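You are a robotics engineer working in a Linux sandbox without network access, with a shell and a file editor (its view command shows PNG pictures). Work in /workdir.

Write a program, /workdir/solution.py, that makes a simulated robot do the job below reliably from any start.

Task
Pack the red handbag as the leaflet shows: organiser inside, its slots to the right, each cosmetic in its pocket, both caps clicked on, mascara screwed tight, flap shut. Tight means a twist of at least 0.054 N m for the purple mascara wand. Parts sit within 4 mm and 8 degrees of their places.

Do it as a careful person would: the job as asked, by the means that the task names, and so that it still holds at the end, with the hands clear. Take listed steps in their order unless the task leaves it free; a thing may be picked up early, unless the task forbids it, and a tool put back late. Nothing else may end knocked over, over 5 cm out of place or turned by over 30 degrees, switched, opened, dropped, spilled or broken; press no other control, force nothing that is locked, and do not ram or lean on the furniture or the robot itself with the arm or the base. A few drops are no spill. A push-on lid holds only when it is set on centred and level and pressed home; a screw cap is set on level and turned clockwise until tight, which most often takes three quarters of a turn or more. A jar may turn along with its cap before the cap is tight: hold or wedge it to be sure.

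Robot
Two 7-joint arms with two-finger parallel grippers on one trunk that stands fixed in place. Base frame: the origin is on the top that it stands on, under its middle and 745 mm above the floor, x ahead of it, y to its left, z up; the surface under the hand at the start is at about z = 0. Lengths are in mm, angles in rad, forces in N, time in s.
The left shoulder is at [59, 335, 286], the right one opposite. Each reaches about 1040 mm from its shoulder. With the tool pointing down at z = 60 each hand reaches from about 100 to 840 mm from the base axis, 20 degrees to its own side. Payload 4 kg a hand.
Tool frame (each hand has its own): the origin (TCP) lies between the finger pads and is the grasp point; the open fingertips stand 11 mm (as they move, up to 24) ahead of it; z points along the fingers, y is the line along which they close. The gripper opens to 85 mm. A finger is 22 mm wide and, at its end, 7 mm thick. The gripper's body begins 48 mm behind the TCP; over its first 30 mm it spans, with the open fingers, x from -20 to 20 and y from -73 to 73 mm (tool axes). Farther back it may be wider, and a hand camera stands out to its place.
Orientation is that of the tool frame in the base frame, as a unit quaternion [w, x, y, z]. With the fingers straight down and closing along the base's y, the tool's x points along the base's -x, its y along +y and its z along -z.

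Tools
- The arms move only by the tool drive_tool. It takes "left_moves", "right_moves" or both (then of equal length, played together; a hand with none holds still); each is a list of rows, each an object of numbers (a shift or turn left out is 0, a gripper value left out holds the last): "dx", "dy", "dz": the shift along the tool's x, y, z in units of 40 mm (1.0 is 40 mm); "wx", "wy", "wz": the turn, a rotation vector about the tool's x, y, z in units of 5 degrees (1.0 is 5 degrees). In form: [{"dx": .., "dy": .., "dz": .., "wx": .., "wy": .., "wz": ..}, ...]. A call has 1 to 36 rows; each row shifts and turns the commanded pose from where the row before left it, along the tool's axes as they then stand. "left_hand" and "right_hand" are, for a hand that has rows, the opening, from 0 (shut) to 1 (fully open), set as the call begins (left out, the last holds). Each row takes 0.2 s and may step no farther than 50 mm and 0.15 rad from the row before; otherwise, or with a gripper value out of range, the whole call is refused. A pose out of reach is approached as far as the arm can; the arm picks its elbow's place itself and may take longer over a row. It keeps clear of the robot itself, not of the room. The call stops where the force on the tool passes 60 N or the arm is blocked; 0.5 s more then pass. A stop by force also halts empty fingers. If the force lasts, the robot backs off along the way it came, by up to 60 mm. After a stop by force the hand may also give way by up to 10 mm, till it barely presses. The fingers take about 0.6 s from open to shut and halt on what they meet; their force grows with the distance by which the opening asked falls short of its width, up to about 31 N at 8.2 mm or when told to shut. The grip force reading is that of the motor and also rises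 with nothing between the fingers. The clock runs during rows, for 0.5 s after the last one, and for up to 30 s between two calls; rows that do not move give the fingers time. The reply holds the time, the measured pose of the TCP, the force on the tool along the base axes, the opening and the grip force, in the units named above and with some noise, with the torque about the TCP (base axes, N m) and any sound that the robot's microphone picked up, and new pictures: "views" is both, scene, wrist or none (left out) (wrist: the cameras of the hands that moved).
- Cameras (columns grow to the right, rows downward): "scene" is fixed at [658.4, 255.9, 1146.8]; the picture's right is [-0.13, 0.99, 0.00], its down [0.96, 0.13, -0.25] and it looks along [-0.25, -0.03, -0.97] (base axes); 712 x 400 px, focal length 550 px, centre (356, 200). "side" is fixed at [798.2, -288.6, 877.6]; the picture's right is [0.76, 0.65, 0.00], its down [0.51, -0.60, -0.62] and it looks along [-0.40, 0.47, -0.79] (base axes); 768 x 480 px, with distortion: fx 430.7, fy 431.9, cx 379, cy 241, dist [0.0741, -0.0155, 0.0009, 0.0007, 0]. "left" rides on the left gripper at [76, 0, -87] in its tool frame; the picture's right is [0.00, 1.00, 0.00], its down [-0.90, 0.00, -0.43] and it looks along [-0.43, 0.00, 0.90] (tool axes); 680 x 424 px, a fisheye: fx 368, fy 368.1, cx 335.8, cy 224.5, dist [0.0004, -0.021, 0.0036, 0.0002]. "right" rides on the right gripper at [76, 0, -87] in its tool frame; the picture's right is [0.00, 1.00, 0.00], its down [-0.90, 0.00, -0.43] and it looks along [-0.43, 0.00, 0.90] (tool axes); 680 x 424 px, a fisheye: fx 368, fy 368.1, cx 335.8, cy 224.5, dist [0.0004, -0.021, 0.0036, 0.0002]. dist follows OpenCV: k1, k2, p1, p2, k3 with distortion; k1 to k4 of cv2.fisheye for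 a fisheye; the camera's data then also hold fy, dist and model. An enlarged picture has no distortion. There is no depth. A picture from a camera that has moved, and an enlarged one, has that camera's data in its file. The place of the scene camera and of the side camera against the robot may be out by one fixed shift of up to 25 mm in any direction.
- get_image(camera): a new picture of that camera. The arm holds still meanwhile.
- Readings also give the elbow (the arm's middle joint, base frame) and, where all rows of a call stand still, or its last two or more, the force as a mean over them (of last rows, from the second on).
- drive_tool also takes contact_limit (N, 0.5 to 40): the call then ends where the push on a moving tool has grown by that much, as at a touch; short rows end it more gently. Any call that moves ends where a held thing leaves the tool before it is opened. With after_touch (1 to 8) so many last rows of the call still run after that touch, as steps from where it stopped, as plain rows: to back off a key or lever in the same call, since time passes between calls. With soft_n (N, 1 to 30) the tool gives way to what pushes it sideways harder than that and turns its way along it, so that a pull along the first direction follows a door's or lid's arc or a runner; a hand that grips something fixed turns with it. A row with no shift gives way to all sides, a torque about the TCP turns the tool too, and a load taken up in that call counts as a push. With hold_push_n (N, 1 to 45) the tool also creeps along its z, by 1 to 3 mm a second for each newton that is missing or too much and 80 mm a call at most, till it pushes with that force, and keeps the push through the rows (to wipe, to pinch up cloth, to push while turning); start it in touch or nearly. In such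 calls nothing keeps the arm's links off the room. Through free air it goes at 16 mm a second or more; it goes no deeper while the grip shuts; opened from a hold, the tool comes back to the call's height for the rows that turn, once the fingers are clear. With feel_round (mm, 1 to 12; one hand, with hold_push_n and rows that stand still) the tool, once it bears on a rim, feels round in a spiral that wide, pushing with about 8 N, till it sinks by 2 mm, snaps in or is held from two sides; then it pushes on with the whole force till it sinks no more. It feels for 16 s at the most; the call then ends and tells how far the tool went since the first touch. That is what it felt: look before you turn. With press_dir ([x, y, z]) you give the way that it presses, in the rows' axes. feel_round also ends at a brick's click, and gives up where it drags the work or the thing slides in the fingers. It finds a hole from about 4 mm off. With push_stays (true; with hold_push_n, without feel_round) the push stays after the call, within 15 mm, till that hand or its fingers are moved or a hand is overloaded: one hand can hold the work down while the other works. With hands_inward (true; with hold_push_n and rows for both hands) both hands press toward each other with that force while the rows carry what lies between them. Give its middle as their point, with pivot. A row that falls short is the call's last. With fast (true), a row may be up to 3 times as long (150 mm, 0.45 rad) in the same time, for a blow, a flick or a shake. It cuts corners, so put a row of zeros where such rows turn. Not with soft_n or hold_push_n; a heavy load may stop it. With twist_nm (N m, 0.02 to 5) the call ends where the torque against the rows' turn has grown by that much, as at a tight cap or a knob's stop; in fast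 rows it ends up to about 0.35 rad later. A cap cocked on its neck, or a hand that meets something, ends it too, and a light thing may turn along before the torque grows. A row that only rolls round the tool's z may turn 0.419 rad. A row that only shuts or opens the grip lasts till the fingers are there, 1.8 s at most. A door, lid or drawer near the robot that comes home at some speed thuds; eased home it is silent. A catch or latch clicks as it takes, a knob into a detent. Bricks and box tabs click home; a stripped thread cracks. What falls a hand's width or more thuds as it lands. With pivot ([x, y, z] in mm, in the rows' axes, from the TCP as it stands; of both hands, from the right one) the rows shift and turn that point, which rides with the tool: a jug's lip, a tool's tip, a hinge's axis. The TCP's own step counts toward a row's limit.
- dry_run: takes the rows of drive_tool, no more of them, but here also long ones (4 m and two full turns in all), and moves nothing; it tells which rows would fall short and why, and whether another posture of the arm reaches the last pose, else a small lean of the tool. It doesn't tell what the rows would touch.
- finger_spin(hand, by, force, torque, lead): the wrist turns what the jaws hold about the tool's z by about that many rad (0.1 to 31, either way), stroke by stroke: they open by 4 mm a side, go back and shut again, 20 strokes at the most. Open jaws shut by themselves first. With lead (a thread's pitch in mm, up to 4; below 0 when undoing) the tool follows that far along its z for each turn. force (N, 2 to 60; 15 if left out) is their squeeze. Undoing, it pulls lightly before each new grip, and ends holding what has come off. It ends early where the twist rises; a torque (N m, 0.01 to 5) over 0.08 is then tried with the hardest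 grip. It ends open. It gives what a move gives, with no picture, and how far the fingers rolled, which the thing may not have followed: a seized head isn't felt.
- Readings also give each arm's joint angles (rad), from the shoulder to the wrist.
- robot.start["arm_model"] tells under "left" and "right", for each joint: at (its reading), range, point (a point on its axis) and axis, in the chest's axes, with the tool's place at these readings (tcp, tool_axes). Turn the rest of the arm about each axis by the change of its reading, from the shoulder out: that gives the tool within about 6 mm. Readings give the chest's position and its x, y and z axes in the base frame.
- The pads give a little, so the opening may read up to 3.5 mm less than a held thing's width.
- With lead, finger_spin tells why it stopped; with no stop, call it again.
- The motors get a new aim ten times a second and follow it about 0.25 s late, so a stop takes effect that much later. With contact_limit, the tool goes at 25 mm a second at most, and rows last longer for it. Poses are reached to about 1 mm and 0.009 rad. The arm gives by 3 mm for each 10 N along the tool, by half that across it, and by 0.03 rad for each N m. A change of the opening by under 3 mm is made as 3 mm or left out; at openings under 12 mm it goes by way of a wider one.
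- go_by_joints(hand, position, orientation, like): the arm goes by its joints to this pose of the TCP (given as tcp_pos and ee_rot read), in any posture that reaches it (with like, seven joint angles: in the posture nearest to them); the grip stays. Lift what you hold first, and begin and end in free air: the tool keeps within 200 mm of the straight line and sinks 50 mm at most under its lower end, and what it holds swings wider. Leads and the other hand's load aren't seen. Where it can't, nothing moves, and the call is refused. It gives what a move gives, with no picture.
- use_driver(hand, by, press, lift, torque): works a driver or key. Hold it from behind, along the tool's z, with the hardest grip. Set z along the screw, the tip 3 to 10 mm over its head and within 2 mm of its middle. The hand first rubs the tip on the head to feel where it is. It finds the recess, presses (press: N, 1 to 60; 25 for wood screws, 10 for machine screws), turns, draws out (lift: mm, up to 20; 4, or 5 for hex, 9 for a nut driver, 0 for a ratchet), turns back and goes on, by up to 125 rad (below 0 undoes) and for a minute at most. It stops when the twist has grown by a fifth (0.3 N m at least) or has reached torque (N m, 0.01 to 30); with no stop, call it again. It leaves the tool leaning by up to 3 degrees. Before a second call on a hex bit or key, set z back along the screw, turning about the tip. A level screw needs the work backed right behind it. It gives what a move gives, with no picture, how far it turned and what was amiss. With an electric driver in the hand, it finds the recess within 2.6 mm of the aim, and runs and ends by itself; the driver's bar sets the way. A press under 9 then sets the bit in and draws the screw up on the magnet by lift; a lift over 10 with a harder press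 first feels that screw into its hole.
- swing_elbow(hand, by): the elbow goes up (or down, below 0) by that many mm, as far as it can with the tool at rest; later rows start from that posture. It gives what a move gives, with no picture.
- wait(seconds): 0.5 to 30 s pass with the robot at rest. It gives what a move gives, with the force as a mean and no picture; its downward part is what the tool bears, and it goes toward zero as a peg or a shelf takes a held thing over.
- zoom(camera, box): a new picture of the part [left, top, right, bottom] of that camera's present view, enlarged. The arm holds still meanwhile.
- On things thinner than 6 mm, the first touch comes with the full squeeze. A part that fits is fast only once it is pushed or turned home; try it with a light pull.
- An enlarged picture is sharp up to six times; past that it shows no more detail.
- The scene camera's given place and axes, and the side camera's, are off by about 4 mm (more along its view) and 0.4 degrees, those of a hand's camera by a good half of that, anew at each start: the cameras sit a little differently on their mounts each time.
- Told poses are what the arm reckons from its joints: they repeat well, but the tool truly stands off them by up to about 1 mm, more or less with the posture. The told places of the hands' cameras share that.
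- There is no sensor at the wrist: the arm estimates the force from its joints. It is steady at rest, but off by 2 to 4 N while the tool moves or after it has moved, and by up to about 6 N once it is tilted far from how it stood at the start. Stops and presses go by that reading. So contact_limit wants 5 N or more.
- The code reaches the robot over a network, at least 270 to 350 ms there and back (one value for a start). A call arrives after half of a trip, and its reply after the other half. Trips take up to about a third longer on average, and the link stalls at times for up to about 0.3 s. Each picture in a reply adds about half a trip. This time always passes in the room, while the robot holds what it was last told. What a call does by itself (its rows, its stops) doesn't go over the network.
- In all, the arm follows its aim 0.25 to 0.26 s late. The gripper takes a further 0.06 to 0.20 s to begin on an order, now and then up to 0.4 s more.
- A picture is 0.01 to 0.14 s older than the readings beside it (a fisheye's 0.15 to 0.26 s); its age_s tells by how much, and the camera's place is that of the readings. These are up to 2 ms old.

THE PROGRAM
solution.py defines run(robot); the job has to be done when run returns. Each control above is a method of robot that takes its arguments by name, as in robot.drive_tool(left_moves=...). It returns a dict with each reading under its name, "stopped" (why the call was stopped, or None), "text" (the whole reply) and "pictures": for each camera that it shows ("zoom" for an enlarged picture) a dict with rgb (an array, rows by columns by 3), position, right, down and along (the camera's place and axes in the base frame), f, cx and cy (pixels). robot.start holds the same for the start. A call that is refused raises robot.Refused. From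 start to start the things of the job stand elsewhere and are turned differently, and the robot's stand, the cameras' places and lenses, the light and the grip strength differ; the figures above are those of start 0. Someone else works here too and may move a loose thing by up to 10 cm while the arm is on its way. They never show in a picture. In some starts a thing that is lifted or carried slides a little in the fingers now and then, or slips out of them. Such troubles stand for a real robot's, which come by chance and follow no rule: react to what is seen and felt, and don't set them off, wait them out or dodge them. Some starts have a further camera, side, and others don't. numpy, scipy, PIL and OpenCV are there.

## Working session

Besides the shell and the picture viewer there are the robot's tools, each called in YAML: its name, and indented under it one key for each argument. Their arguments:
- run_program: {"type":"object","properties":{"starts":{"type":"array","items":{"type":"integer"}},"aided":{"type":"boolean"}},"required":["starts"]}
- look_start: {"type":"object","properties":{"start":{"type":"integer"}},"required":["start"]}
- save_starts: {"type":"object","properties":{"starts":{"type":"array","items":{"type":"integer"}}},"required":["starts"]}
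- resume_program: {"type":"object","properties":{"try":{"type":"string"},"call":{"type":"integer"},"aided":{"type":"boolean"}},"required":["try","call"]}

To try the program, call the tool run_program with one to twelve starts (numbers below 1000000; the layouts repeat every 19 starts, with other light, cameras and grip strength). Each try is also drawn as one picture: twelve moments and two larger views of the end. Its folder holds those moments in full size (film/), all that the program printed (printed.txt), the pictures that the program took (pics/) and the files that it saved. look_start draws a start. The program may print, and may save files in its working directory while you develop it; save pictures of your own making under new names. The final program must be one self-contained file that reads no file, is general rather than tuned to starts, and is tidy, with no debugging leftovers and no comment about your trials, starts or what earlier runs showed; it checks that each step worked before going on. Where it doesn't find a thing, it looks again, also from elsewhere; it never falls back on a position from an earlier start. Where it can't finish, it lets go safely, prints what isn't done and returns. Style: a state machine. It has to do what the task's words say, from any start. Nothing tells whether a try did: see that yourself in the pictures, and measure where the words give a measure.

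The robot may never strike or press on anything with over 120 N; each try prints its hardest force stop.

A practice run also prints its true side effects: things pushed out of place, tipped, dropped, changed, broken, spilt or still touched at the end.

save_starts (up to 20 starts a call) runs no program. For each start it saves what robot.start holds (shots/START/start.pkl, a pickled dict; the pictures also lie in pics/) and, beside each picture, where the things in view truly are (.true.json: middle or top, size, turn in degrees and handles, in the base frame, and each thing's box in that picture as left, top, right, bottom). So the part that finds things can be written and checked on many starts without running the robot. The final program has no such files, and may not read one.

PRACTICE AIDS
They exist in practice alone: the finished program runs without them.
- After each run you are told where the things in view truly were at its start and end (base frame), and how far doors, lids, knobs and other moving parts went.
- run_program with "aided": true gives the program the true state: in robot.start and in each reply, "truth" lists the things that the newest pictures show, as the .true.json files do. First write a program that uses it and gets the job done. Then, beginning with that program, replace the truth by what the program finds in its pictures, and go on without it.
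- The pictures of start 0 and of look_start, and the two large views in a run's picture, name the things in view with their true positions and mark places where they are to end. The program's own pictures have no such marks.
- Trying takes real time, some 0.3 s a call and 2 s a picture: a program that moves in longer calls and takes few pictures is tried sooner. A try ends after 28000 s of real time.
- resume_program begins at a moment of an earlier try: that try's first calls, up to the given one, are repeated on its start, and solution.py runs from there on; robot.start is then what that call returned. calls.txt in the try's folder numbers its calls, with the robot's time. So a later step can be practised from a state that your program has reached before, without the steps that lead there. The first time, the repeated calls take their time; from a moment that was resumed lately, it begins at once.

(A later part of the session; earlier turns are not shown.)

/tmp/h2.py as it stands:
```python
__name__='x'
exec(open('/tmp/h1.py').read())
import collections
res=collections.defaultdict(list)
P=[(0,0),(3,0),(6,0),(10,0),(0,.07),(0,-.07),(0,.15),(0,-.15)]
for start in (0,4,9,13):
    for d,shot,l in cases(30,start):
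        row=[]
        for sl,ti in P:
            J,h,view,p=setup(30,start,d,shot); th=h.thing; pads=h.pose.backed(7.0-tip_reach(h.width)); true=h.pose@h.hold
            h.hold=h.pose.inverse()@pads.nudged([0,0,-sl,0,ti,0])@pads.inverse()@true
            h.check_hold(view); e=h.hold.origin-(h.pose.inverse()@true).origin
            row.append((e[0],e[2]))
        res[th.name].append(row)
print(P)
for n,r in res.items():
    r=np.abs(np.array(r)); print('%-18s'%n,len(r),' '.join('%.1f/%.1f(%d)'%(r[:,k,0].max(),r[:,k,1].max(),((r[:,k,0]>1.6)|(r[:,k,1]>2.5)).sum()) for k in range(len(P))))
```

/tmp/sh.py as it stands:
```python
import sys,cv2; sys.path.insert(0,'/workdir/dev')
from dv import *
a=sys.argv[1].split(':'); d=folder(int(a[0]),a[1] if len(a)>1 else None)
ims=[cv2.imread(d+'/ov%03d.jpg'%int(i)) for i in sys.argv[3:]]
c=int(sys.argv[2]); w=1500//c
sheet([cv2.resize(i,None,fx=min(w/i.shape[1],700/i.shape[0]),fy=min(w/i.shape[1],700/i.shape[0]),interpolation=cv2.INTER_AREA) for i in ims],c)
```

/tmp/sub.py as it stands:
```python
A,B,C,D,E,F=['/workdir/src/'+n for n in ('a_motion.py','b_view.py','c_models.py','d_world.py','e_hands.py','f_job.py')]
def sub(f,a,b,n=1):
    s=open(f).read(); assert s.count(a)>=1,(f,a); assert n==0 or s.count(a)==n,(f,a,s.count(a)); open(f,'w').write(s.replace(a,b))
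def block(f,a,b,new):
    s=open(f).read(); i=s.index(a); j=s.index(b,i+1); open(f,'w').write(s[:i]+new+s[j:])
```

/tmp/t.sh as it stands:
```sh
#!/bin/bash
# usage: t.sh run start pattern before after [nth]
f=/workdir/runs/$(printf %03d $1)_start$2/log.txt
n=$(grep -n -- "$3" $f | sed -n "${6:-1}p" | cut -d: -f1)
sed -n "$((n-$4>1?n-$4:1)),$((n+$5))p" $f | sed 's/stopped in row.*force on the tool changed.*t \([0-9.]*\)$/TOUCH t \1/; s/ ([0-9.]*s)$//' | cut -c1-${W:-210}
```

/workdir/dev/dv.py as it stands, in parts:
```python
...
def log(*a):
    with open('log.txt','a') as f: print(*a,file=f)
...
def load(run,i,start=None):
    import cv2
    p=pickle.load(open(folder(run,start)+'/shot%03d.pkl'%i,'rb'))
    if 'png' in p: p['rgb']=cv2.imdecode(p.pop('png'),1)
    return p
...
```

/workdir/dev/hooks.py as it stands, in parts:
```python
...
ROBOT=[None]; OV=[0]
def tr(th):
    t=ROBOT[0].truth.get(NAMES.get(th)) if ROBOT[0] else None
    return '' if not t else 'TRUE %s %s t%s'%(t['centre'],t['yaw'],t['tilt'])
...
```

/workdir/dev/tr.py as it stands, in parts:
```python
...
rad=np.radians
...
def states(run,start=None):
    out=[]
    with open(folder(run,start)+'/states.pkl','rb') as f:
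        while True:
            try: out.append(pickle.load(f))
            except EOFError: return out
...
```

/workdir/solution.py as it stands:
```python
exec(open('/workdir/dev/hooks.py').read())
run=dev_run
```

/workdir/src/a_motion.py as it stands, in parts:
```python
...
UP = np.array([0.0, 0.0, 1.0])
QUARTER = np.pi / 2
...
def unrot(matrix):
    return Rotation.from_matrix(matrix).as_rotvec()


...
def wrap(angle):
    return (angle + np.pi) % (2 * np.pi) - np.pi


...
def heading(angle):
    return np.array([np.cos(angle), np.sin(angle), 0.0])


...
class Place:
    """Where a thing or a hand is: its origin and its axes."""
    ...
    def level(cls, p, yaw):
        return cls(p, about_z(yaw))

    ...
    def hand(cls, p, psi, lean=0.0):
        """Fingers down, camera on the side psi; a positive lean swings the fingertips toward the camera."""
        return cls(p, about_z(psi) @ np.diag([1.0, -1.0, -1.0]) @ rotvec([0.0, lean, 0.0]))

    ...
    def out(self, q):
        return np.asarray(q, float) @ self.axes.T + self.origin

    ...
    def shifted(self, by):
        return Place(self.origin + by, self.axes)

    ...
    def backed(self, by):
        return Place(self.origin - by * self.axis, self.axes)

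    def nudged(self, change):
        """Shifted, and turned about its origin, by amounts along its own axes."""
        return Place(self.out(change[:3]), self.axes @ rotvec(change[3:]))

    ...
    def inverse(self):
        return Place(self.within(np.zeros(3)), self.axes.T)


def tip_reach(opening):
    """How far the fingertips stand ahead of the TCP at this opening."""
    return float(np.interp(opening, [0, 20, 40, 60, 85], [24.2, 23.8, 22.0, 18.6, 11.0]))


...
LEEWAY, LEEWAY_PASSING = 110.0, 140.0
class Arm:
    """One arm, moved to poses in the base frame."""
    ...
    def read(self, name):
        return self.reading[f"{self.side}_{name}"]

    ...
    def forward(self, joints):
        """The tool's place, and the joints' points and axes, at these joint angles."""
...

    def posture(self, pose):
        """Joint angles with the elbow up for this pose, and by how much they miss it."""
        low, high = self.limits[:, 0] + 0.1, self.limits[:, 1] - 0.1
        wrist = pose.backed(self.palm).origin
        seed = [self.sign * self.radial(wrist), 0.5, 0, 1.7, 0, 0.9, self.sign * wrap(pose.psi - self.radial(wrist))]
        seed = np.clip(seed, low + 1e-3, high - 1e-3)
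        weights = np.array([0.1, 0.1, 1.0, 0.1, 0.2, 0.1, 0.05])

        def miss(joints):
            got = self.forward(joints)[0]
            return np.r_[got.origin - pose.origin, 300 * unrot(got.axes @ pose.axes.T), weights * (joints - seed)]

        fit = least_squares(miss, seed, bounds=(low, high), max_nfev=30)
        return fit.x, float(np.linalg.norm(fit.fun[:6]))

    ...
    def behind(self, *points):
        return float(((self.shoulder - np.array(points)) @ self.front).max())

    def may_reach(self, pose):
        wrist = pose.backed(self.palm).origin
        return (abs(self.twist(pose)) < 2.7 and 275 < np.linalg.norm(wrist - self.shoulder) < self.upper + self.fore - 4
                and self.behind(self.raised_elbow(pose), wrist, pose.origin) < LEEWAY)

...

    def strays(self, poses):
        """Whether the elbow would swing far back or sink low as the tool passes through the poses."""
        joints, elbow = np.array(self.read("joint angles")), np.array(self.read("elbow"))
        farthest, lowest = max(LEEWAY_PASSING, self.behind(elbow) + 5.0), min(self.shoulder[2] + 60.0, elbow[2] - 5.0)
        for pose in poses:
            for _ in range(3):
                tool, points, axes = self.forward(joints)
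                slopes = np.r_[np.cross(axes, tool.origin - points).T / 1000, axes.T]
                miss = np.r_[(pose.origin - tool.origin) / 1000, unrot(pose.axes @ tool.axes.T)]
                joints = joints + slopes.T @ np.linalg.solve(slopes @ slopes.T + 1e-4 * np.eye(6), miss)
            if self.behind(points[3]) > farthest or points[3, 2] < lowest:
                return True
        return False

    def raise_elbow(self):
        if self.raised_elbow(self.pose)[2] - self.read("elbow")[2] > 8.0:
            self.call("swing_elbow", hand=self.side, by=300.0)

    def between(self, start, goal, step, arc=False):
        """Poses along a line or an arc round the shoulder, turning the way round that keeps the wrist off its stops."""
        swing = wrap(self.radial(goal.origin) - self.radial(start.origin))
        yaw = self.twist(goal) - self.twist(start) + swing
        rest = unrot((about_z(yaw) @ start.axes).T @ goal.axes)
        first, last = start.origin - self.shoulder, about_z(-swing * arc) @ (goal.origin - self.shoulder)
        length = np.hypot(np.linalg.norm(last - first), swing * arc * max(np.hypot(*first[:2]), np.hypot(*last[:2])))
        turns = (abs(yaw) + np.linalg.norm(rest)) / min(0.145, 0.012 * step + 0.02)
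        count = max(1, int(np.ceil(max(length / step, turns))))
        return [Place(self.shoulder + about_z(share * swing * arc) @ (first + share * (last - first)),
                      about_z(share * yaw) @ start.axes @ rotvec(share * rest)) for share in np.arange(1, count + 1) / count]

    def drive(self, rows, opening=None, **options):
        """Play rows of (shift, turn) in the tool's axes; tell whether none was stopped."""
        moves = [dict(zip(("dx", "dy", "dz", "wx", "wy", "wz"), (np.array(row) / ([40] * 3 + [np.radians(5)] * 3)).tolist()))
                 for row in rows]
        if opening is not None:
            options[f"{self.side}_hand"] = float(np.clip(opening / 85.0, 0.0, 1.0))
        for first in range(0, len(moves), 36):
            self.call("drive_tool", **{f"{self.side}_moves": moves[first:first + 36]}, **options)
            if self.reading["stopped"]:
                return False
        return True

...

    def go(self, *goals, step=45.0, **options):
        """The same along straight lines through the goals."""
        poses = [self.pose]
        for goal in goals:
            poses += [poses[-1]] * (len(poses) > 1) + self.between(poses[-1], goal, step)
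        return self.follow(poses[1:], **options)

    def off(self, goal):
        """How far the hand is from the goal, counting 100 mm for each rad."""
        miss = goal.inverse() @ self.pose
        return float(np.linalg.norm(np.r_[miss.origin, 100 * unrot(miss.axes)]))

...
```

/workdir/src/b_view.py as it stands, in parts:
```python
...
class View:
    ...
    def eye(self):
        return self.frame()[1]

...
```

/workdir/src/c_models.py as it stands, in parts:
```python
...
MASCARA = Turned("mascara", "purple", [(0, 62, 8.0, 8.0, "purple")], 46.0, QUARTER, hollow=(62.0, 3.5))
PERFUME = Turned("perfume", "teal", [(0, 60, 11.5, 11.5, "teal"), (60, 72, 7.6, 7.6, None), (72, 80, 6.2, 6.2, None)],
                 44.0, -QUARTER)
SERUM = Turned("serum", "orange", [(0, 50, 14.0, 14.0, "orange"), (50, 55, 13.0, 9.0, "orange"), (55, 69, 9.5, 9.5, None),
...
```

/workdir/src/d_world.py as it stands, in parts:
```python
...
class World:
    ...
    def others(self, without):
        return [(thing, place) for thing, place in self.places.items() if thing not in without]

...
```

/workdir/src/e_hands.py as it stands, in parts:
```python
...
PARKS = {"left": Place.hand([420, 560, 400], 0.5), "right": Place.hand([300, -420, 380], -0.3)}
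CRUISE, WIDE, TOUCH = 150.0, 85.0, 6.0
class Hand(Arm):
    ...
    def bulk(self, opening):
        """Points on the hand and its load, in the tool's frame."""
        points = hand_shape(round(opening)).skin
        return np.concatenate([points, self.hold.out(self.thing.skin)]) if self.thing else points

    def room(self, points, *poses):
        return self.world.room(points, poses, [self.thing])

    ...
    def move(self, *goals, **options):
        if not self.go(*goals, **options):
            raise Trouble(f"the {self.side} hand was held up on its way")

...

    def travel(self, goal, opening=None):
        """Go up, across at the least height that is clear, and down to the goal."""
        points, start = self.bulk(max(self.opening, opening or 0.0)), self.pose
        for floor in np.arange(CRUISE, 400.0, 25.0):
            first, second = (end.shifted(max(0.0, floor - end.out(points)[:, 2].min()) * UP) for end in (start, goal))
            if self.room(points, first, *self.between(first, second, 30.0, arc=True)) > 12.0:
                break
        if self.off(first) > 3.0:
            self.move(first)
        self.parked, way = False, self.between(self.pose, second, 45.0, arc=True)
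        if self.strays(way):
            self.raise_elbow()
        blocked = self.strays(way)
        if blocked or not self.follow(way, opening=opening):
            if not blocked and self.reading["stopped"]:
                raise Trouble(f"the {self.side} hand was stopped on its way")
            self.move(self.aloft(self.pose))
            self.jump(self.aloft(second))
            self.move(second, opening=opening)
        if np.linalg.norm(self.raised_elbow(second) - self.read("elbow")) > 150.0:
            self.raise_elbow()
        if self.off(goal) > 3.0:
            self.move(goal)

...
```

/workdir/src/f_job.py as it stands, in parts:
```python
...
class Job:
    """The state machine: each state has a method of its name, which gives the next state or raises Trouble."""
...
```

```bash
cd /workdir && python3 - <<'EOF'
exec(open('/tmp/sub.py').read())
block(A,"    def posture(self, pose):","        weights = np.array([0.1, 0.1, 1.0",'''    def posture(self, pose, seed=None):
        """Joint angles for this pose, near the seed or else with the elbow up, and by how much they miss it."""
        low, high = self.limits[:, 0] + 0.1, self.limits[:, 1] - 0.1
        if seed is None:
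            radial = self.radial(pose.backed(self.palm).origin)
            seed = [self.sign * radial, 0.5, 0, 1.7, 0, 0.9, self.sign * wrap(pose.psi - radial)]
        seed = np.clip(seed, low + 1e-3, high - 1e-3)
''')
block(A,"    def strays(self, poses):","    def raise_elbow",'''    def strays(self, poses):
        """Whether the elbow would swing far back or sink low, or a joint meet its stop, on the way through the poses."""
        joints, elbow = np.array(self.read("joint angles")), np.array(self.read("elbow"))
        farthest, lowest = max(LEEWAY_PASSING, self.behind(elbow) + 5.0), min(self.shoulder[2] + 60.0, elbow[2] - 5.0)
        low, high = np.minimum(self.limits[:, 0], joints - 0.02), np.maximum(self.limits[:, 1], joints + 0.02)
        for pose in poses:
            for _ in range(3):
                tool, points, axes = self.forward(joints)
                slopes = np.r_[np.cross(axes, tool.origin - points).T / 1000, axes.T]
                miss = np.r_[(pose.origin - tool.origin) / 1000, unrot(pose.axes @ tool.axes.T)]
                joints = joints + slopes.T @ np.linalg.solve(slopes @ slopes.T + 1e-4 * np.eye(6), miss)
            if self.behind(points[3]) > farthest or points[3, 2] < lowest or ((joints < low) | (joints > high)).any():
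                return True
        return False

''')
block(A,"    def between(self, start","    def drive(self",'''    def swing(self, start, goal):
        """Poses between these two, through which the joints move evenly."""
        first, last = self.posture(start, self.read("joint angles"))[0], self.posture(goal)[0]
        count = int(np.ceil(np.abs(last - first).max() / 0.27))
        return [self.forward(joints)[0] for joints in np.linspace(first, last, count + 1)[1:-1]]

''')
sub(A,'''def tip_reach(opening):''','''def between(corners, step=45.0):
    """Poses, a row apart, along the straight lines from the first of the corners through the others."""
    poses = []
    for start, goal in zip(corners, corners[1:]):
        way = start.inverse() @ goal
        turn = unrot(way.axes)
        count = int(np.ceil(max(np.linalg.norm(way.origin) / step, np.linalg.norm(turn) / min(0.145, 0.012 * step + 0.02), 1)))
        poses += [start.nudged(np.r_[way.origin, turn] * (k + 1) / count) for k in range(count)]
    return poses


def tip_reach(opening):''')
block(A,"    def go(self, *goals","    def off(self",'''    def go(self, *goals, step=45.0, **options):
        """The same along straight lines through the goals, with a row of rest at each corner."""
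        corners = [self.pose] + [goal for goal in goals for _ in range(2)]
        return self.follow(between(corners[:-1], step), **options)

''')
block(E,"    def travel(self, goal","        if self.strays(way):",'''    def travel(self, goal, opening=None):
        """Go up, across at the least height that is clear, and down to the goal."""
        points = self.bulk(max(self.opening, opening or 0.0))

        def lifted(*poses):
            return [pose.shifted(max(0.0, floor - pose.out(points)[:, 2].min()) * UP) for pose in poses]

        for floor in np.arange(CRUISE, 400.0, 25.0):
            first, second = lifted(self.pose, goal)
            corners = lifted(*self.swing(first, second)) + [second]
            if self.room(points, first, *between([first] + corners, 30.0)) > 12.0:
                break
        if self.off(first) > 3.0:
            self.move(first)
        self.parked, way = False, between([self.pose] + corners)
''')
H='dev/hooks.py'
open(H,'a').write('''
_fo=Arm.follow
def follow(self,poses,*a,**k):
    j=np.array(self.read("joint angles")); n=ROBOT[0].n
    for pose in poses:
        for _ in range(3):
            tool,points,axes=self.forward(j); sl=np.r_[np.cross(axes,tool.origin-points).T/1000,axes.T]
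            j=j+sl.T@np.linalg.solve(sl@sl.T+1e-4*np.eye(6),np.r_[(pose.origin-tool.origin)/1000,unrot(pose.axes@tool.axes.T)])
    r=_fo(self,poses,*a,**k); e=np.array(self.read('elbow'))
    if r and ROBOT[0].n==n+1 and np.linalg.norm(points[3]-e)>40: log('    ELBOW sim',points[3].round(),j,'real',self.read('joint angles'))
    if self.behind(e)>120: log('    BEHIND',round(self.behind(e)))
    return r
Arm.follow=follow
''')
EOF
cat > /tmp/w1.py <<'EOF'
exec(open('/workdir/dev/tr.py').read())
import time
class R:
    class Refused(Exception): pass
    def __init__(s,st): s.start=st
for s in (10,0,5,9):
    r=R(pickle.load(open('shots/%d/start.pkl'%s,'rb'))); J=Job(r)
    for h in J.hands:
        t=time.time(); c=h.swing(h.pose,PARKS[h.side]); w=between([h.pose]+c+[PARKS[h.side]])
        print(s,h.side,h.read('joint angles'),len(c),len(w),h.strays(w),min(p.origin[2] for p in w).round(),'%.2f'%(time.time()-t))
r=R(pickle.load(open('runs/031_start10/start.pkl','rb'))); J=Job(r); h=J.hands[0]; h.front=heading(rad(-46))
d=[x for x in states(31,10) if x['state']=='set_down'][0]; hold=Place(*d['hold'][:2])
a=Place.hand([300.8,325,314.6],rad(-91),rad(30)); b=Place.level([216.2,104,22+200],rad(154.1))@hold.inverse()
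h.reading=dict(h.reading); q=h.posture(a)[0]; h.reading['left_joint angles']=q; h.reading['left_elbow']=h.forward(q)[1][3]
print(q,h.posture(b),h.may_reach(b)); c=h.swing(a,b); print([p.origin.round().tolist() for p in c],h.strays(between([a]+c+[b])))
EOF
python3 /tmp/w1.py; python3 /tmp/sh.py 31:5 3 16 17 19
```

```text
10 left [0.536, 0.363, 1.117, 1.578, -0.328, 1.408, -2.534] 9 20 False 316.0 0.07
10 right [0.707, 0.272, -0.051, 1.3, 0.014, 1.569, 2.388] 8 27 False 380.0 0.07
0 left [-0.244, 0.34, 0.475, 1.464, -0.155, 1.374, -2.414] 9 20 False 313.0 0.06
0 right [0.822, 0.377, 0.0, 1.333, 0.0, 1.433, 2.318] 8 27 False 328.0 0.07
5 left [0.368, 0.236, 0.916, 1.379, -0.187, 1.616, -2.616] 9 20 False 392.0 0.06
5 right [0.81, 0.356, -0.003, 1.281, 0.0, 1.506, 2.33] 8 27 False 353.0 0.07
9 left [0.017, 0.12, 0.572, 1.452, -0.063, 1.587, -2.588] 9 20 False 399.0 0.05
9 right [0.691, 0.522, 1.089, 1.641, -0.48, 1.276, -2.655] 10 22 False 247.0 0.07
[-0.56 -0.01  0.    1.98 -0.44  1.48  2.25] (array([ 1.52,  0.25,  0.21,  1.79,  0.29,  1.52, -2.49]), 0.013363301702139199) True
[[296.0, 311.0, 310.0], [291.0, 298.0, 305.0], [286.0, 287.0, 300.0], [281.0, 275.0, 296.0], [277.0, 265.0, 293.0], [272.0, 255.0, 290.0], [269.0, 245.0, 287.0], [265.0, 234.0, 284.0], [262.0, 224.0, 282.0], [259.0, 213.0, 281.0], [256.0, 201.0, 280.0], [252.0, 188.0, 279.0], [248.0, 175.0, 279.0], [244.0, 160.0, 280.0], [238.0, 145.0, 281.0], [231.0, 128.0, 282.0], [222.0, 111.0, 284.0]] False
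```

View /workdir/my/a.png

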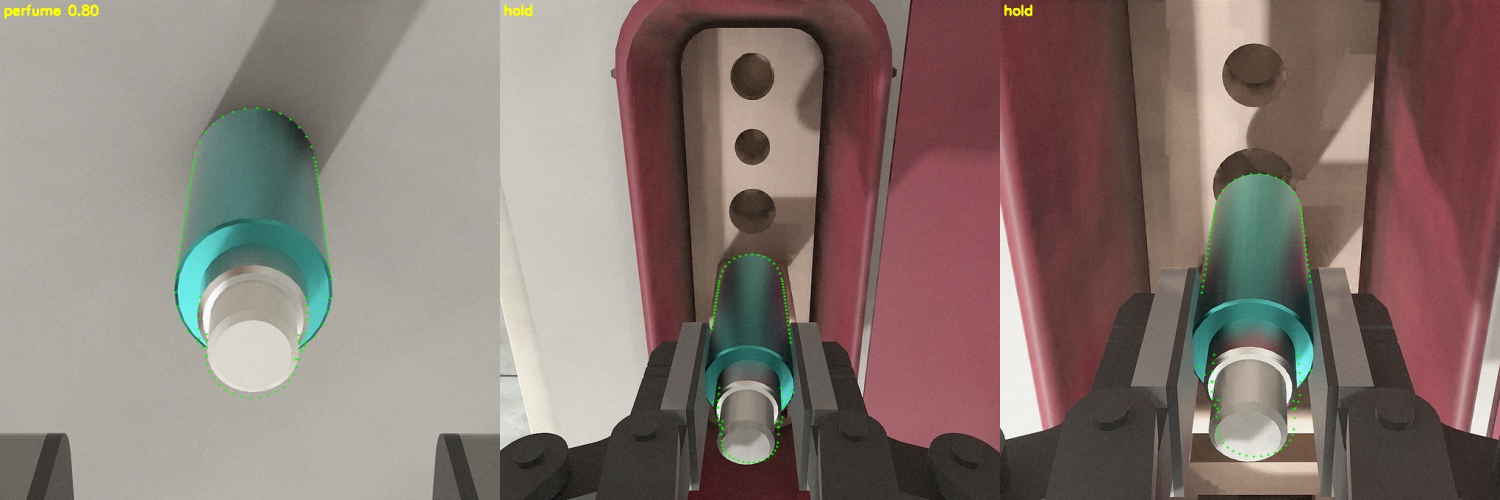

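```bash
cd /workdir && python3 - <<'EOF'
exec(open('/tmp/sub.py').read())
sub(C,'''(72, 80, 6.2, 6.2, None)],
                 44.0, -QUARTER)''','''(72, 79, 6.2, 6.2, None),
                                     (79, 80, 6.2, 5.4, None)], 44.0, -QUARTER)''')
EOF
sed "s/        row=\[\]/        row=[]\n        if d['thing']!='perfume': continue/" /tmp/h2.py > /tmp/h4.py; python3 /tmp/h4.py
```

```text
[(0, 0), (3, 0), (6, 0), (10, 0), (0, 0.07), (0, -0.07), (0, 0.15), (0, -0.15)]
perfume            8 0.8/0.1(0) 0.6/3.0(4) 0.2/6.0(2) 0.3/10.0(2) 4.5/0.1(5) 4.4/0.2(8) 7.7/1.8(4) 7.8/0.7(8)
```

run_program:
  starts: [10,13,15,18,12,7]
  aided: true

```text
start 10: the program ran to its end; ended at 706 s after 328 calls; force stops 0; side effects: none; picture: runs/032_start10/film.png
truly, at the start (base frame, mm): red handbag middle [437.0, 191.0, 80.0], turned 44.0 degrees; beige organiser middle [178.0, 87.0, 72.0], turned 44.0 degrees; gold lipstick middle [210.0, -49.0, 46.0], turned 44.0 degrees; purple mascara middle [260.0, -1.0, 41.0], turned 44.0 degrees; teal perfume spray middle [300.0, 313.0, 40.0], turned -170.0 degrees; orange serum bottle middle [622.0, 287.0, 69.0], turned 44.0 degrees; pink highlighter carton middle [560.0, 380.0, 46.0], turned 44.0 degrees; black blusher compact middle [617.0, 435.0, 40.0], turned 44.0 degrees; gold lipstick cap middle [265.0, -107.0, 31.0], turned 44.0 degrees; purple mascara wand middle [316.0, -58.0, 70.0], turned 44.0 degrees; teal perfume cap middle [366.0, -10.0, 35.0], turned 44.0 degrees; red handbag flap middle [360.0, 270.0, 163.0], turned to 172.0 degrees (shut 0.0, open 172.0); handbag leaflet middle [289.0, 597.0, 133.0], turned 50.0 degrees; steel wand stand middle [316.0, -58.0, 49.0], turned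 44.0 degrees; white work board middle [430.0, 198.0, 11.0], turned 44.0 degrees
truly, at the end (base frame, mm): red handbag middle [437.0, 191.0, 80.0], turned 44.0 degrees; beige organiser middle [439.0, 191.0, 78.0], turned 44.0 degrees; gold lipstick middle [370.0, 123.0, 71.0], turned 43.0 degrees; purple mascara middle [394.0, 146.0, 66.0], turned 0.0 degrees; teal perfume spray middle [417.0, 169.0, 75.0], turned -12.0 degrees; orange serum bottle middle [463.0, 213.0, 82.0], turned 44.0 degrees; pink highlighter carton middle [488.0, 239.0, 71.0], turned 44.0 degrees; black blusher compact middle [512.0, 261.0, 65.0], turned 45.0 degrees; gold lipstick cap middle [370.0, 123.0, 90.0], turned 44.0 degrees; purple mascara wand middle [394.0, 146.0, 91.0], turned -1.0 degrees; teal perfume cap middle [417.0, 169.0, 108.0], turned 44.0 degrees; handbag leaflet middle [289.0, 597.0, 133.0], turned 50.0 degrees
truly, parts that move: red handbag flap turns from 0 (shut) to 172 (open) degrees: 172 at the start, -0 to 172 on the way, -0 at the end
The handbag is packed and shut.

start 13: the program ran to its end; ended at 714 s after 345 calls; force stops 0; side effects: none; picture: runs/032_start13/film.png
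truly, at the start (base frame, mm): red handbag middle [360.0, 290.0, 80.0], turned 90.0 degrees; beige organiser middle [255.0, 32.0, 72.0], turned 90.0 degrees; gold lipstick middle [472.0, -101.0, 36.0], turned 47.0 degrees; purple mascara middle [375.0, 30.0, 41.0], turned 90.0 degrees; teal perfume spray middle [177.0, 55.0, 40.0], turned -115.0 degrees; orange serum bottle middle [420.0, 490.0, 69.0], turned 90.0 degrees; pink highlighter carton middle [310.0, 510.0, 46.0], turned 90.0 degrees; black blusher compact middle [310.0, 590.0, 40.0], turned 90.0 degrees; gold lipstick cap middle [525.0, -61.0, 9.0], turned 6.0 degrees; purple mascara wand middle [455.0, 30.0, 70.0], turned 90.0 degrees; teal perfume cap middle [455.0, 100.0, 35.0], turned 90.0 degrees; red handbag flap middle [250.0, 290.0, 163.0], turned to 172.0 degrees (shut 0.0, open 172.0); steel wand stand middle [455.0, 30.0, 49.0], turned 90.0 degrees; white work board middle [350.0, 290.0, 11.0], turned 90.0 degrees
truly, at the end (base frame, mm): red handbag middle [361.0, 290.0, 80.0], turned 90.0 degrees; beige organiser middle [362.0, 289.0, 78.0], turned 90.0 degrees; gold lipstick middle [362.0, 192.0, 71.0], turned 80.0 degrees; purple mascara middle [362.0, 226.0, 66.0], turned 24.0 degrees; teal perfume spray middle [361.0, 258.0, 75.0], turned -120.0 degrees; orange serum bottle middle [362.0, 322.0, 82.0], turned 90.0 degrees; pink highlighter carton middle [362.0, 358.0, 71.0], turned 90.0 degrees; black blusher compact middle [362.0, 390.0, 65.0], turned 90.0 degrees; gold lipstick cap middle [362.0, 192.0, 90.0], turned 68.0 degrees; purple mascara wand middle [362.0, 226.0, 91.0], turned -16.0 degrees; teal perfume cap middle [361.0, 258.0, 108.0], turned 90.0 degrees; red handbag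 flap middle [381.0, 290.0, 126.0], turned to -0.0 degrees (shut 0.0, open 172.0)
truly, parts that move: red handbag flap turns from 0 (shut) to 172 (open) degrees: 172 at the start, -0 to 172 on the way, -0 at the end
The handbag is packed and shut.

start 15: the program ran to its end; ended at 177 s after 73 calls; force stops 0; side effects: bag perfume is still touched; picture: runs/032_start15/film.png
truly, at the start (base frame, mm): red handbag middle [315.0, 307.0, 80.0], turned 92.0 degrees; beige organiser middle [218.0, 45.0, 72.0], turned 92.0 degrees; gold lipstick middle [340.0, -23.0, 46.0], turned 92.0 degrees; purple mascara middle [338.0, 47.0, 41.0], turned 92.0 degrees; teal perfume spray middle [105.0, 89.0, 11.0], turned -106.0 degrees; orange serum bottle middle [369.0, 508.0, 69.0], turned 92.0 degrees; pink highlighter carton middle [258.0, 525.0, 46.0], turned 92.0 degrees; black blusher compact middle [256.0, 605.0, 40.0], turned 92.0 degrees; gold lipstick cap middle [420.0, -20.0, 31.0], turned 92.0 degrees; purple mascara wand middle [418.0, 50.0, 70.0], turned 92.0 degrees; teal perfume cap middle [416.0, 120.0, 35.0], turned 92.0 degrees; red handbag flap middle [205.0, 303.0, 163.0], turned to 172.0 degrees (shut 0.0, open 172.0); white work board middle [305.0, 306.0, 11.0], turned 92.0 degrees; steel wand stand middle [418.0, 50.0, 49.0], turned 92.0 degrees
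truly, at the end (base frame, mm): red handbag middle [315.0, 307.0, 80.0], turned 92.0 degrees; beige organiser middle [316.0, 306.0, 78.0], turned 91.0 degrees; gold lipstick middle [340.0, -23.0, 46.0], turned 92.0 degrees; purple mascara middle [338.0, 47.0, 41.0], turned 92.0 degrees; teal perfume spray middle [232.0, 84.0, 188.0], turned 169.0 degrees; orange serum bottle middle [369.0, 508.0, 69.0], turned 92.0 degrees; pink highlighter carton middle [258.0, 525.0, 46.0], turned 92.0 degrees; black blusher compact middle [256.0, 605.0, 40.0], turned 92.0 degrees; gold lipstick cap middle [420.0, -20.0, 31.0], turned 92.0 degrees; purple mascara wand middle [418.0, 50.0, 70.0], turned 92.0 degrees; teal perfume cap middle [416.0, 120.0, 35.0], turned 92.0 degrees; steel wand stand middle [418.0, 50.0, 49.0], turned 92.0 degrees; red handbag flap middle [205.0, 303.0, 163.0], turned to 172.0 degrees (shut 0.0, open 172.0); white work board middle [305.0, 306.0, 11.0], turned 92.0 degrees
truly, parts that move: red handbag flap turns from 0 (shut) to 172 (open) degrees: 172 at the start, 172 to 172 on the way, 172 at the end
set_down: the right elbow has no room
set_down: the right elbow has no room
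set_down: the right elbow has no room
set_down: the right elbow has no room
set_down: the right elbow has no room
set_down: the right elbow has no room
set_down: the right elbow has no room
set_down: the right elbow has no room
leave: the right elbow has no room
Not done: perfume, mascara, lipstick, perfume cap, lipstick cap, mascara wand, blusher compact, highlighter carton, serum, flap.

start 18: the program ran to its end; ended at 177 s after 76 calls; force stops 0; side effects: bag perfume is still touched; picture: runs/032_start18/film.png
truly, at the start (base frame, mm): red handbag middle [360.0, 290.0, 80.0], turned 90.0 degrees; beige organiser middle [255.0, 32.0, 72.0], turned 90.0 degrees; gold lipstick middle [473.0, -105.0, 36.0], turned -103.0 degrees; purple mascara middle [375.0, 30.0, 41.0], turned 90.0 degrees; teal perfume spray middle [145.0, 258.0, 11.0], turned -88.0 degrees; orange serum bottle middle [420.0, 490.0, 69.0], turned 90.0 degrees; pink highlighter carton middle [310.0, 510.0, 46.0], turned 90.0 degrees; black blusher compact middle [310.0, 590.0, 40.0], turned 90.0 degrees; gold lipstick cap middle [528.0, -51.0, 10.0], turned -160.0 degrees; purple mascara wand middle [455.0, 30.0, 70.0], turned 90.0 degrees; teal perfume cap middle [455.0, 100.0, 35.0], turned 90.0 degrees; steel wand stand middle [455.0, 30.0, 49.0], turned 90.0 degrees; red handbag flap middle [250.0, 290.0, 163.0], turned to 172.0 degrees (shut 0.0, open 172.0); white work board middle [350.0, 290.0, 11.0], turned 90.0 degrees
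truly, at the end (base frame, mm): red handbag middle [360.0, 290.0, 80.0], turned 90.0 degrees; beige organiser middle [361.0, 291.0, 78.0], turned 90.0 degrees; gold lipstick middle [473.0, -105.0, 36.0], turned -103.0 degrees; purple mascara middle [375.0, 30.0, 41.0], turned 90.0 degrees; teal perfume spray middle [144.0, 257.0, 91.0], turned -88.0 degrees; orange serum bottle middle [420.0, 490.0, 69.0], turned 90.0 degrees; pink highlighter carton middle [310.0, 510.0, 46.0], turned 90.0 degrees; black blusher compact middle [310.0, 590.0, 40.0], turned 90.0 degrees; gold lipstick cap middle [528.0, -51.0, 10.0], turned -160.0 degrees; purple mascara wand middle [455.0, 30.0, 70.0], turned 90.0 degrees; teal perfume cap middle [455.0, 100.0, 35.0], turned 90.0 degrees; red handbag flap middle [250.0, 290.0, 163.0], turned to 172.0 degrees (shut 0.0, open 172.0); white work board middle [350.0, 290.0, 11.0], turned 90.0 degrees; handbag leaflet middle [29.0, 620.0, 133.0], turned 82.0 degrees; steel wand stand middle [455.0, 30.0, 49.0], turned 90.0 degrees
truly, parts that move: red handbag flap turns from 0 (shut) to 172 (open) degrees: 172 at the start, 172 to 172 on the way, 172 at the end
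grasp: the right hand was held up on its way
grasp: the right hand was held up on its way
set_down: the right hand was held up on its way
set_down: the right hand was held up on its way
set_down: the right hand was held up on its way
set_down: the right hand was held up on its way
set_down: the right hand was held up on its way
set_down: the right hand was held up on its way
leave: the right hand was held up on its way
Not done: perfume, mascara, lipstick, perfume cap, lipstick cap, mascara wand, blusher compact, highlighter carton, serum, flap.

start 12: the program ran to its end; ended at 674 s after 334 calls; force stops 0; side effects: none; picture: runs/032_start12/film.png
truly, at the start (base frame, mm): red handbag middle [360.0, 290.0, 80.0], turned 90.0 degrees; beige organiser middle [255.0, 32.0, 72.0], turned 90.0 degrees; gold lipstick middle [403.0, -101.0, 36.0], turned 13.0 degrees; purple mascara middle [375.0, 30.0, 41.0], turned 90.0 degrees; teal perfume spray middle [375.0, 100.0, 50.0], turned 90.0 degrees; orange serum bottle middle [420.0, 490.0, 69.0], turned 90.0 degrees; pink highlighter carton middle [310.0, 510.0, 46.0], turned 90.0 degrees; black blusher compact middle [310.0, 590.0, 40.0], turned 90.0 degrees; gold lipstick cap middle [528.0, -66.0, 10.0], turned 32.0 degrees; purple mascara wand middle [455.0, 30.0, 70.0], turned 90.0 degrees; teal perfume cap middle [455.0, 100.0, 35.0], turned 90.0 degrees; steel wand stand middle [455.0, 30.0, 49.0], turned 90.0 degrees; red handbag flap middle [250.0, 290.0, 163.0], turned to 172.0 degrees (shut 0.0, open 172.0); white work board middle [350.0, 290.0, 11.0], turned 90.0 degrees
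truly, at the end (base frame, mm): red handbag middle [361.0, 290.0, 80.0], turned 90.0 degrees; beige organiser middle [363.0, 291.0, 78.0], turned 90.0 degrees; gold lipstick middle [362.0, 195.0, 71.0], turned 41.0 degrees; purple mascara middle [362.0, 228.0, 66.0], turned -12.0 degrees; teal perfume spray middle [363.0, 260.0, 75.0], turned 90.0 degrees; orange serum bottle middle [363.0, 324.0, 82.0], turned 90.0 degrees; pink highlighter carton middle [363.0, 360.0, 71.0], turned 90.0 degrees; black blusher compact middle [363.0, 393.0, 65.0], turned 90.0 degrees; gold lipstick cap middle [362.0, 195.0, 90.0], turned 97.0 degrees; purple mascara wand middle [362.0, 228.0, 91.0], turned -51.0 degrees; teal perfume cap middle [363.0, 260.0, 108.0], turned 89.0 degrees; red handbag flap middle [382.0, 290.0, 126.0], turned to -0.0 degrees (shut 0.0, open 172.0)
truly, parts that move: red handbag flap turns from 0 (shut) to 172 (open) degrees: 172 at the start, -0 to 172 on the way, -0 at the end
The handbag is packed and shut.

start 7: the program ran to its end; ended at 305 s after 155 calls; force stops 0; side effects: none; picture: runs/032_start7/film.png
truly, at the start (base frame, mm): red handbag middle [355.0, 301.0, 80.0], turned 88.0 degrees; beige organiser middle [239.0, 47.0, 72.0], turned 88.0 degrees; gold lipstick middle [516.0, 202.0, 36.0], turned 77.0 degrees; purple mascara middle [359.0, 41.0, 41.0], turned 88.0 degrees; teal perfume spray middle [362.0, 110.0, 50.0], turned 88.0 degrees; orange serum bottle middle [423.0, 498.0, 69.0], turned 88.0 degrees; pink highlighter carton middle [314.0, 523.0, 46.0], turned 88.0 degrees; black blusher compact middle [317.0, 603.0, 40.0], turned 88.0 degrees; gold lipstick cap middle [467.0, -111.0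, 10.0], turned -64.0 degrees; purple mascara wand middle [439.0, 37.0, 70.0], turned 88.0 degrees; teal perfume cap middle [442.0, 107.0, 35.0], turned 88.0 degrees; steel wand stand middle [439.0, 37.0, 49.0], turned 88.0 degrees; red handbag flap middle [245.0, 305.0, 163.0], turned to 172.0 degrees (shut 0.0, open 172.0); white work board middle [345.0, 301.0, 11.0], turned 88.0 degrees
truly, at the end (base frame, mm): red handbag middle [356.0, 300.0, 80.0], turned 88.0 degrees; beige organiser middle [358.0, 298.0, 78.0], turned 88.0 degrees; gold lipstick middle [355.0, 203.0, 71.0], turned 78.0 degrees; purple mascara middle [356.0, 235.0, 66.0], turned 101.0 degrees; teal perfume spray middle [357.0, 267.0, 75.0], turned 88.0 degrees; orange serum bottle middle [423.0, 498.0, 69.0], turned 88.0 degrees; pink highlighter carton middle [314.0, 523.0, 46.0], turned 88.0 degrees; black blusher compact middle [317.0, 603.0, 40.0], turned 88.0 degrees; gold lipstick cap middle [395.0, 600.0, 43.0], turned 127.0 degrees; purple mascara wand middle [439.0, 37.0, 70.0], turned 88.0 degrees; teal perfume cap middle [357.0, 267.0, 109.0], turned 89.0 degrees; white work board middle [345.0, 301.0, 11.0], turned 88.0 degrees; red handbag flap middle [246.0, 303.0, 163.0], turned to 172.0 degrees (shut 0.0, open 172.0); handbag leaflet middle [-5.0, 634.0, 133.0], turned 74.0 degrees
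truly, parts that move: red handbag flap turns from 0 (shut) to 172 (open) degrees: 172 at the start, 172 to 172 on the way, 172 at the end
set_down: the left elbow has no room
recover: the left elbow has no room
recover: the left elbow has no room
recover: the left elbow has no room
recover: the left elbow has no room
recover: the left elbow has no room
recover: the left elbow has no room
recover: the left elbow has no room
leave: the left elbow has no room
Not done: lipstick cap, mascara wand, blusher compact, highlighter carton, serum, flap.
```

```bash
cd /workdir && W=260 /tmp/t.sh 32 15 TROUBLE 9 1; echo; W=300 /tmp/t.sh 32 18 TROUBLE 8 1;  W=300 /tmp/t.sh 32 18 TROUBLE 12 1 3; echo; W=230 /tmp/t.sh 32 7 TROUBLE 9 1; grep -h "ELBOW\|BEHIND\|SLID\|leant" runs/032*/log.txt | cut -c1-200 | head -40
```

```text
    refit perfume [102.6  87.3  11.5] LY 164 share 0.55 moved [-2.4 -1.8  0. ] TRUE [105.0, 89.0, 11.0] -106.0 t90 ov010
    borne_out perfume 0.88
 #56 drive r 3  [95.1, 89.7, 56.1] F [-0.7, 2.0, 1.1] op 37.3 E [82, -24, 574]   t 144.2
 #57 drive r 9 {'contact_limit': 6.0} [108.2, 85.6, 28.7] F [-1.7, 1.7, 0.1] op 37.3 E [86, -12, 560]   t 146.8
 #58 drive r 1 {'right_hand': 0.0} [107.9, 86.0, 29.1] F [-1.5, 1.8, 0.4] op 22.3 E [86, -12, 560]   t 148.1
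 #59 drive r 9  [108.6, 85.7, 178.6] F [1.6, 1.1, -1.7] op 22.3 E [98, -97, 634]   t 150.8
== SET_DOWN perfume call 59 t 150.8
 #60 drive r 7  [109.2, 86.4, 404.6] F [0.4, 1.8, -2.2] op 22.3 E [91, -164, 671]   t 153.7
 #61 drive r 19  [239.4, 67.7, 409.2] F [-0.6, 2.3, 1.4] op 22.3 E [102, -328, 705]   t 158.5
!! TROUBLE the right elbow has no room
== RECOVER perfume call 61 t 158.5

    search perfume -> perfume [145.3 257.3  11.5] LY -178 0.73 TRUE [145.0, 258.0, 11.0] -88.0 t90
    refit perfume [145.3 257.4  11.5] LY -178 share 0.45 moved [0. 0. 0.] TRUE [145.0, 258.0, 11.0] -88.0 t90 ov009
== GRASP perfume call 48 t 121.7
    plan perfume right cost 4.08 direct False tcp [155. 254.  30.] psi -178 axis [ 0.25  0.18 -0.95] open 37 out 1 landing perfume [270.6  -8.6  62. ] -140.3
 #49 drive l 2  [249.4, 117.2, 166.0] F [-1.8, -1.2, 0.4] op 85.1 E [110, 142, 659]   t 124.7
 #50 drive l 21  [420.0, 561.3, 398.5] F [1.1, -1.2, -1.5] op 85.1 E [168, 374, 690]   t 129.8
 #51 drive r 26 {'right_hand': 0.44} [136.5, 242.2, 320.9] F [0.5, -0.2, 1.0] op 37.6 E [116, -121, 647]   t 136.4
 #52 drive r 6  [136.9, 241.7, 256.5] F [-0.2, -1.2, 0.1] op 37.6 E [120, -108, 638]  right hand out of reach, approached as far as the arm can: row 2 (row 2: the arm would meet the other arm; short by 25.0 mm and 0.0 rad) t 137.7
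!! TROUBLE the right hand was held up on its way
== RECOVER perfume call 52 t 137.7
 #58 shot 14 right 
    refit perfume [165.8 258.1  11.5] LY 2 share 0.90 moved [0.4 0.7 0. ] TRUE [145.0, 258.0, 11.0] -88.0 t90 ov010
    borne_out perfume 0.89
 #59 drive r 3  [150.3, 249.7, 60.2] F [0.1, 0.6, 1.2] op 36.9 E [189, -43, 565]   t 151.6
 #60 drive r 9 {'contact_limit': 6.0} [151.4, 254.0, 30.7] F [-0.4, -0.2, -0.6] op 36.9 E [193, -30, 549]   t 154.3
 #61 drive r 1 {'right_hand': 0.0} [151.4, 254.1, 31.0] F [-0.1, -0.5, -0.8] op 22.8 E [193, -30, 549]   t 155.7
 #62 drive r 9  [150.9, 254.5, 111.0] F [-0.4, -0.8, -1.2] op 22.8 E [187, -64, 586]  right hand out of reach, approached as far as the arm can: row 5 (row 5: the arm would meet the other arm; short by 14.0 mm and 0.0 rad) t 157.6
!! TROUBLE the right hand was held up on its way
== RECOVER perfume call 62 t 157.6
 #63 drive r 6  [150.9, 254.3, 110.7] F [-0.5, -0.9, -1.2] op 22.8 E [187, -64, 586]  right hand out of reach, approached as far as the arm can: row 3 (row 3: the arm would meet the other arm; short by 23.0 mm and 0.0 rad) t 159.1
== SET_DOWN perfume call 63 t 159.1
 #64 drive r 5  [150.9, 254.3, 110.6] F [-0.3, -0.9, -1.3] op 22.8 E [187, -64, 586]  right hand out of reach, approached as far as the arm can: row 1 (row 1: the arm would meet the other arm; short by 43.0 mm and 0.0 rad) t 160.3
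!! TROUBLE the right hand was held up on its way
== RECOVER perfume call 64 t 160.3

== SET_DOWN lipstick cap call 140 t 279.1
 #141 drive l 28  [387.2, 623.4, 179.7] F [-1.0, 1.8, -1.0] op 18.5 E [140, 711, 447]   t 285.8
 #142 drive l 4  [386.5, 622.9, 80.7] F [-0.9, 2.4, 1.1] op 18.5 E [153, 730, 379]   t 287.4
 #143 shot 32 left 
    hold lipstick cap shift [-0.5  0.1 -0.1] turn [ 0.  -0.1  0. ] share 0.90 agree 0.86  true-old(tool) [ 0.7 -1.3 -0.6] tilt 0 ov038
 #144 drive l 3  [386.5, 623.6, 58.0] F [-2.0, 3.0, 2.3] op 18.5 E [157, 733, 359]   t 289.6
 #145 drive l 10 {'contact_limit': 6.0} [387.1, 623.4, 45.0] F [-2.4, 1.3, 6.7] op 18.5 E [158, 735, 346]   t 292.4
 #146 drive l 1 {'left_hand': 0.36} [387.0, 623.4, 45.0] F [-1.6, 1.4, 0.8] op 30.9 E [158, 735, 346]   t 294.3
 #147 swing l 0 {'by': 300.0} [387.0, 623.3, 45.2] F [-0.7, 1.8, 0.1] op 30.9 E [175, 729, 352]  left hand out of reach, approached as far as the arm can: row 1 t 295.7
!! TROUBLE the left elbow has no room
== RECOVER lipstick cap call 147 t 295.7
    BEHIND 124
    BEHIND 122
    BEHIND 136
    BEHIND 123
    ELBOW sim [173. 315. 691.] [ 0.21  0.29 -1.07  1.64  0.56  1.31 -1.41] real [-1.14, -0.658, -1.393, 1.635, -0.562, 1.344, -0.279]
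    BEHIND 127
    BEHIND 131
```

```bash
cd /workdir && W=200 /tmp/t.sh 32 18 TROUBLE 22 22 | grep -v "^==" | cut -c1-170 | tail -32; python3 /tmp/sh.py 32:18 3 9 10
```

```text
 #42 drive l 4  [-17.8, 210.5, 145.3] F [0.7, -0.1, 0.2] op 85.1 E [61, 272, 703]   t 102.0
 #43 shot 11 left 
 #44 drive l 7  [-17.1, 211.5, 388.4] F [0.2, -1.2, -0.6] op 85.1 E [74, 420, 697]   t 105.4
 #45 drive l 36 {'left_hand': 1.0} [136.4, 115.0, 396.7] F [-0.1, 0.2, -0.2] op 85.1 E [77, 301, 705]   t 113.6
 #46 drive l 25 {'left_hand': 1.0} [249.1, 117.1, 388.9] F [-1.0, -1.1, -1.1] op 85.1 E [88, 236, 695]   t 119.4
 #47 drive l 7  [248.7, 118.0, 137.5] F [0.0, -1.0, 0.5] op 85.1 E [116, 122, 648]   t 121.7
 #48 shot 12 left 
    search perfume -> perfume [145.3 257.3  11.5] LY -178 0.73 TRUE [145.0, 258.0, 11.0] -88.0 t90
    refit perfume [145.3 257.4  11.5] LY -178 share 0.45 moved [0. 0. 0.] TRUE [145.0, 258.0, 11.0] -88.0 t90 ov009
    plan perfume right cost 4.08 direct False tcp [155. 254.  30.] psi -178 axis [ 0.25  0.18 -0.95] open 37 out 1 landing perfume [270.6  -8.6  62. ] -140.3
 #49 drive l 2  [249.4, 117.2, 166.0] F [-1.8, -1.2, 0.4] op 85.1 E [110, 142, 659]   t 124.7
 #50 drive l 21  [420.0, 561.3, 398.5] F [1.1, -1.2, -1.5] op 85.1 E [168, 374, 690]   t 129.8
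 #51 drive r 26 {'right_hand': 0.44} [136.5, 242.2, 320.9] F [0.5, -0.2, 1.0] op 37.6 E [116, -121, 647]   t 136.4
 #52 drive r 6  [136.9, 241.7, 256.5] F [-0.2, -1.2, 0.1] op 37.6 E [120, -108, 638]  right hand out of reach, approached as far as the arm can: row 2 (row 2: the arm wou
!! TROUBLE the right hand was held up on its way
 #53 drive r 3  [137.0, 241.4, 322.1] F [0.6, 0.9, 0.0] op 37.6 E [117, -121, 647]   t 139.5
 #54 drive r 7 {'right_hand': 1.0} [229.3, 245.8, 333.7] F [-0.3, -0.8, -0.6] op 84.7 E [237, -81, 575]   t 141.8
 #55 shot 13 right 
    search perfume -> perfume [165.4 257.3  11.5] LY 2 0.86 TRUE [145.0, 258.0, 11.0] -88.0 t90
    search perfume -> None 0.00 TRUE [145.0, 258.0, 11.0] -88.0 t90
    plan perfume right cost 6.63 direct False tcp [151. 254.  31.] psi -178 axis [-0.    0.17 -0.98] open 37 out 1 landing perfume [270.8  71.4  33.5] LY -39
 #56 drive r 6 {'right_hand': 0.44} [150.6, 242.1, 245.1] F [0.5, -1.2, -0.9] op 36.9 E [172, -116, 630]   t 147.7
 #57 drive r 5  [151.0, 240.1, 99.1] F [2.9, -0.3, -0.4] op 36.9 E [186, -65, 588]   t 149.5
 #58 shot 14 right 
    refit perfume [165.8 258.1  11.5] LY 2 share 0.90 moved [0.4 0.7 0. ] TRUE [145.0, 258.0, 11.0] -88.0 t90 ov010
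    borne_out perfume 0.89
 #59 drive r 3  [150.3, 249.7, 60.2] F [0.1, 0.6, 1.2] op 36.9 E [189, -43, 565]   t 151.6
 #60 drive r 9 {'contact_limit': 6.0} [151.4, 254.0, 30.7] F [-0.4, -0.2, -0.6] op 36.9 E [193, -30, 549]   t 154.3
 #61 drive r 1 {'right_hand': 0.0} [151.4, 254.1, 31.0] F [-0.1, -0.5, -0.8] op 22.8 E [193, -30, 549]   t 155.7
 #62 drive r 9  [150.9, 254.5, 111.0] F [-0.4, -0.8, -1.2] op 22.8 E [187, -64, 586]  right hand out of reach, approached as far as the arm can: row 5 (row 5: the arm wou
!! TROUBLE the right hand was held up on its way
 #63 drive r 6  [150.9, 254.3, 110.7] F [-0.5, -0.9, -1.2] op 22.8 E [187, -64, 586]  right hand out of reach, approached as far as the arm can: row 3 (row 3: the arm wou
```

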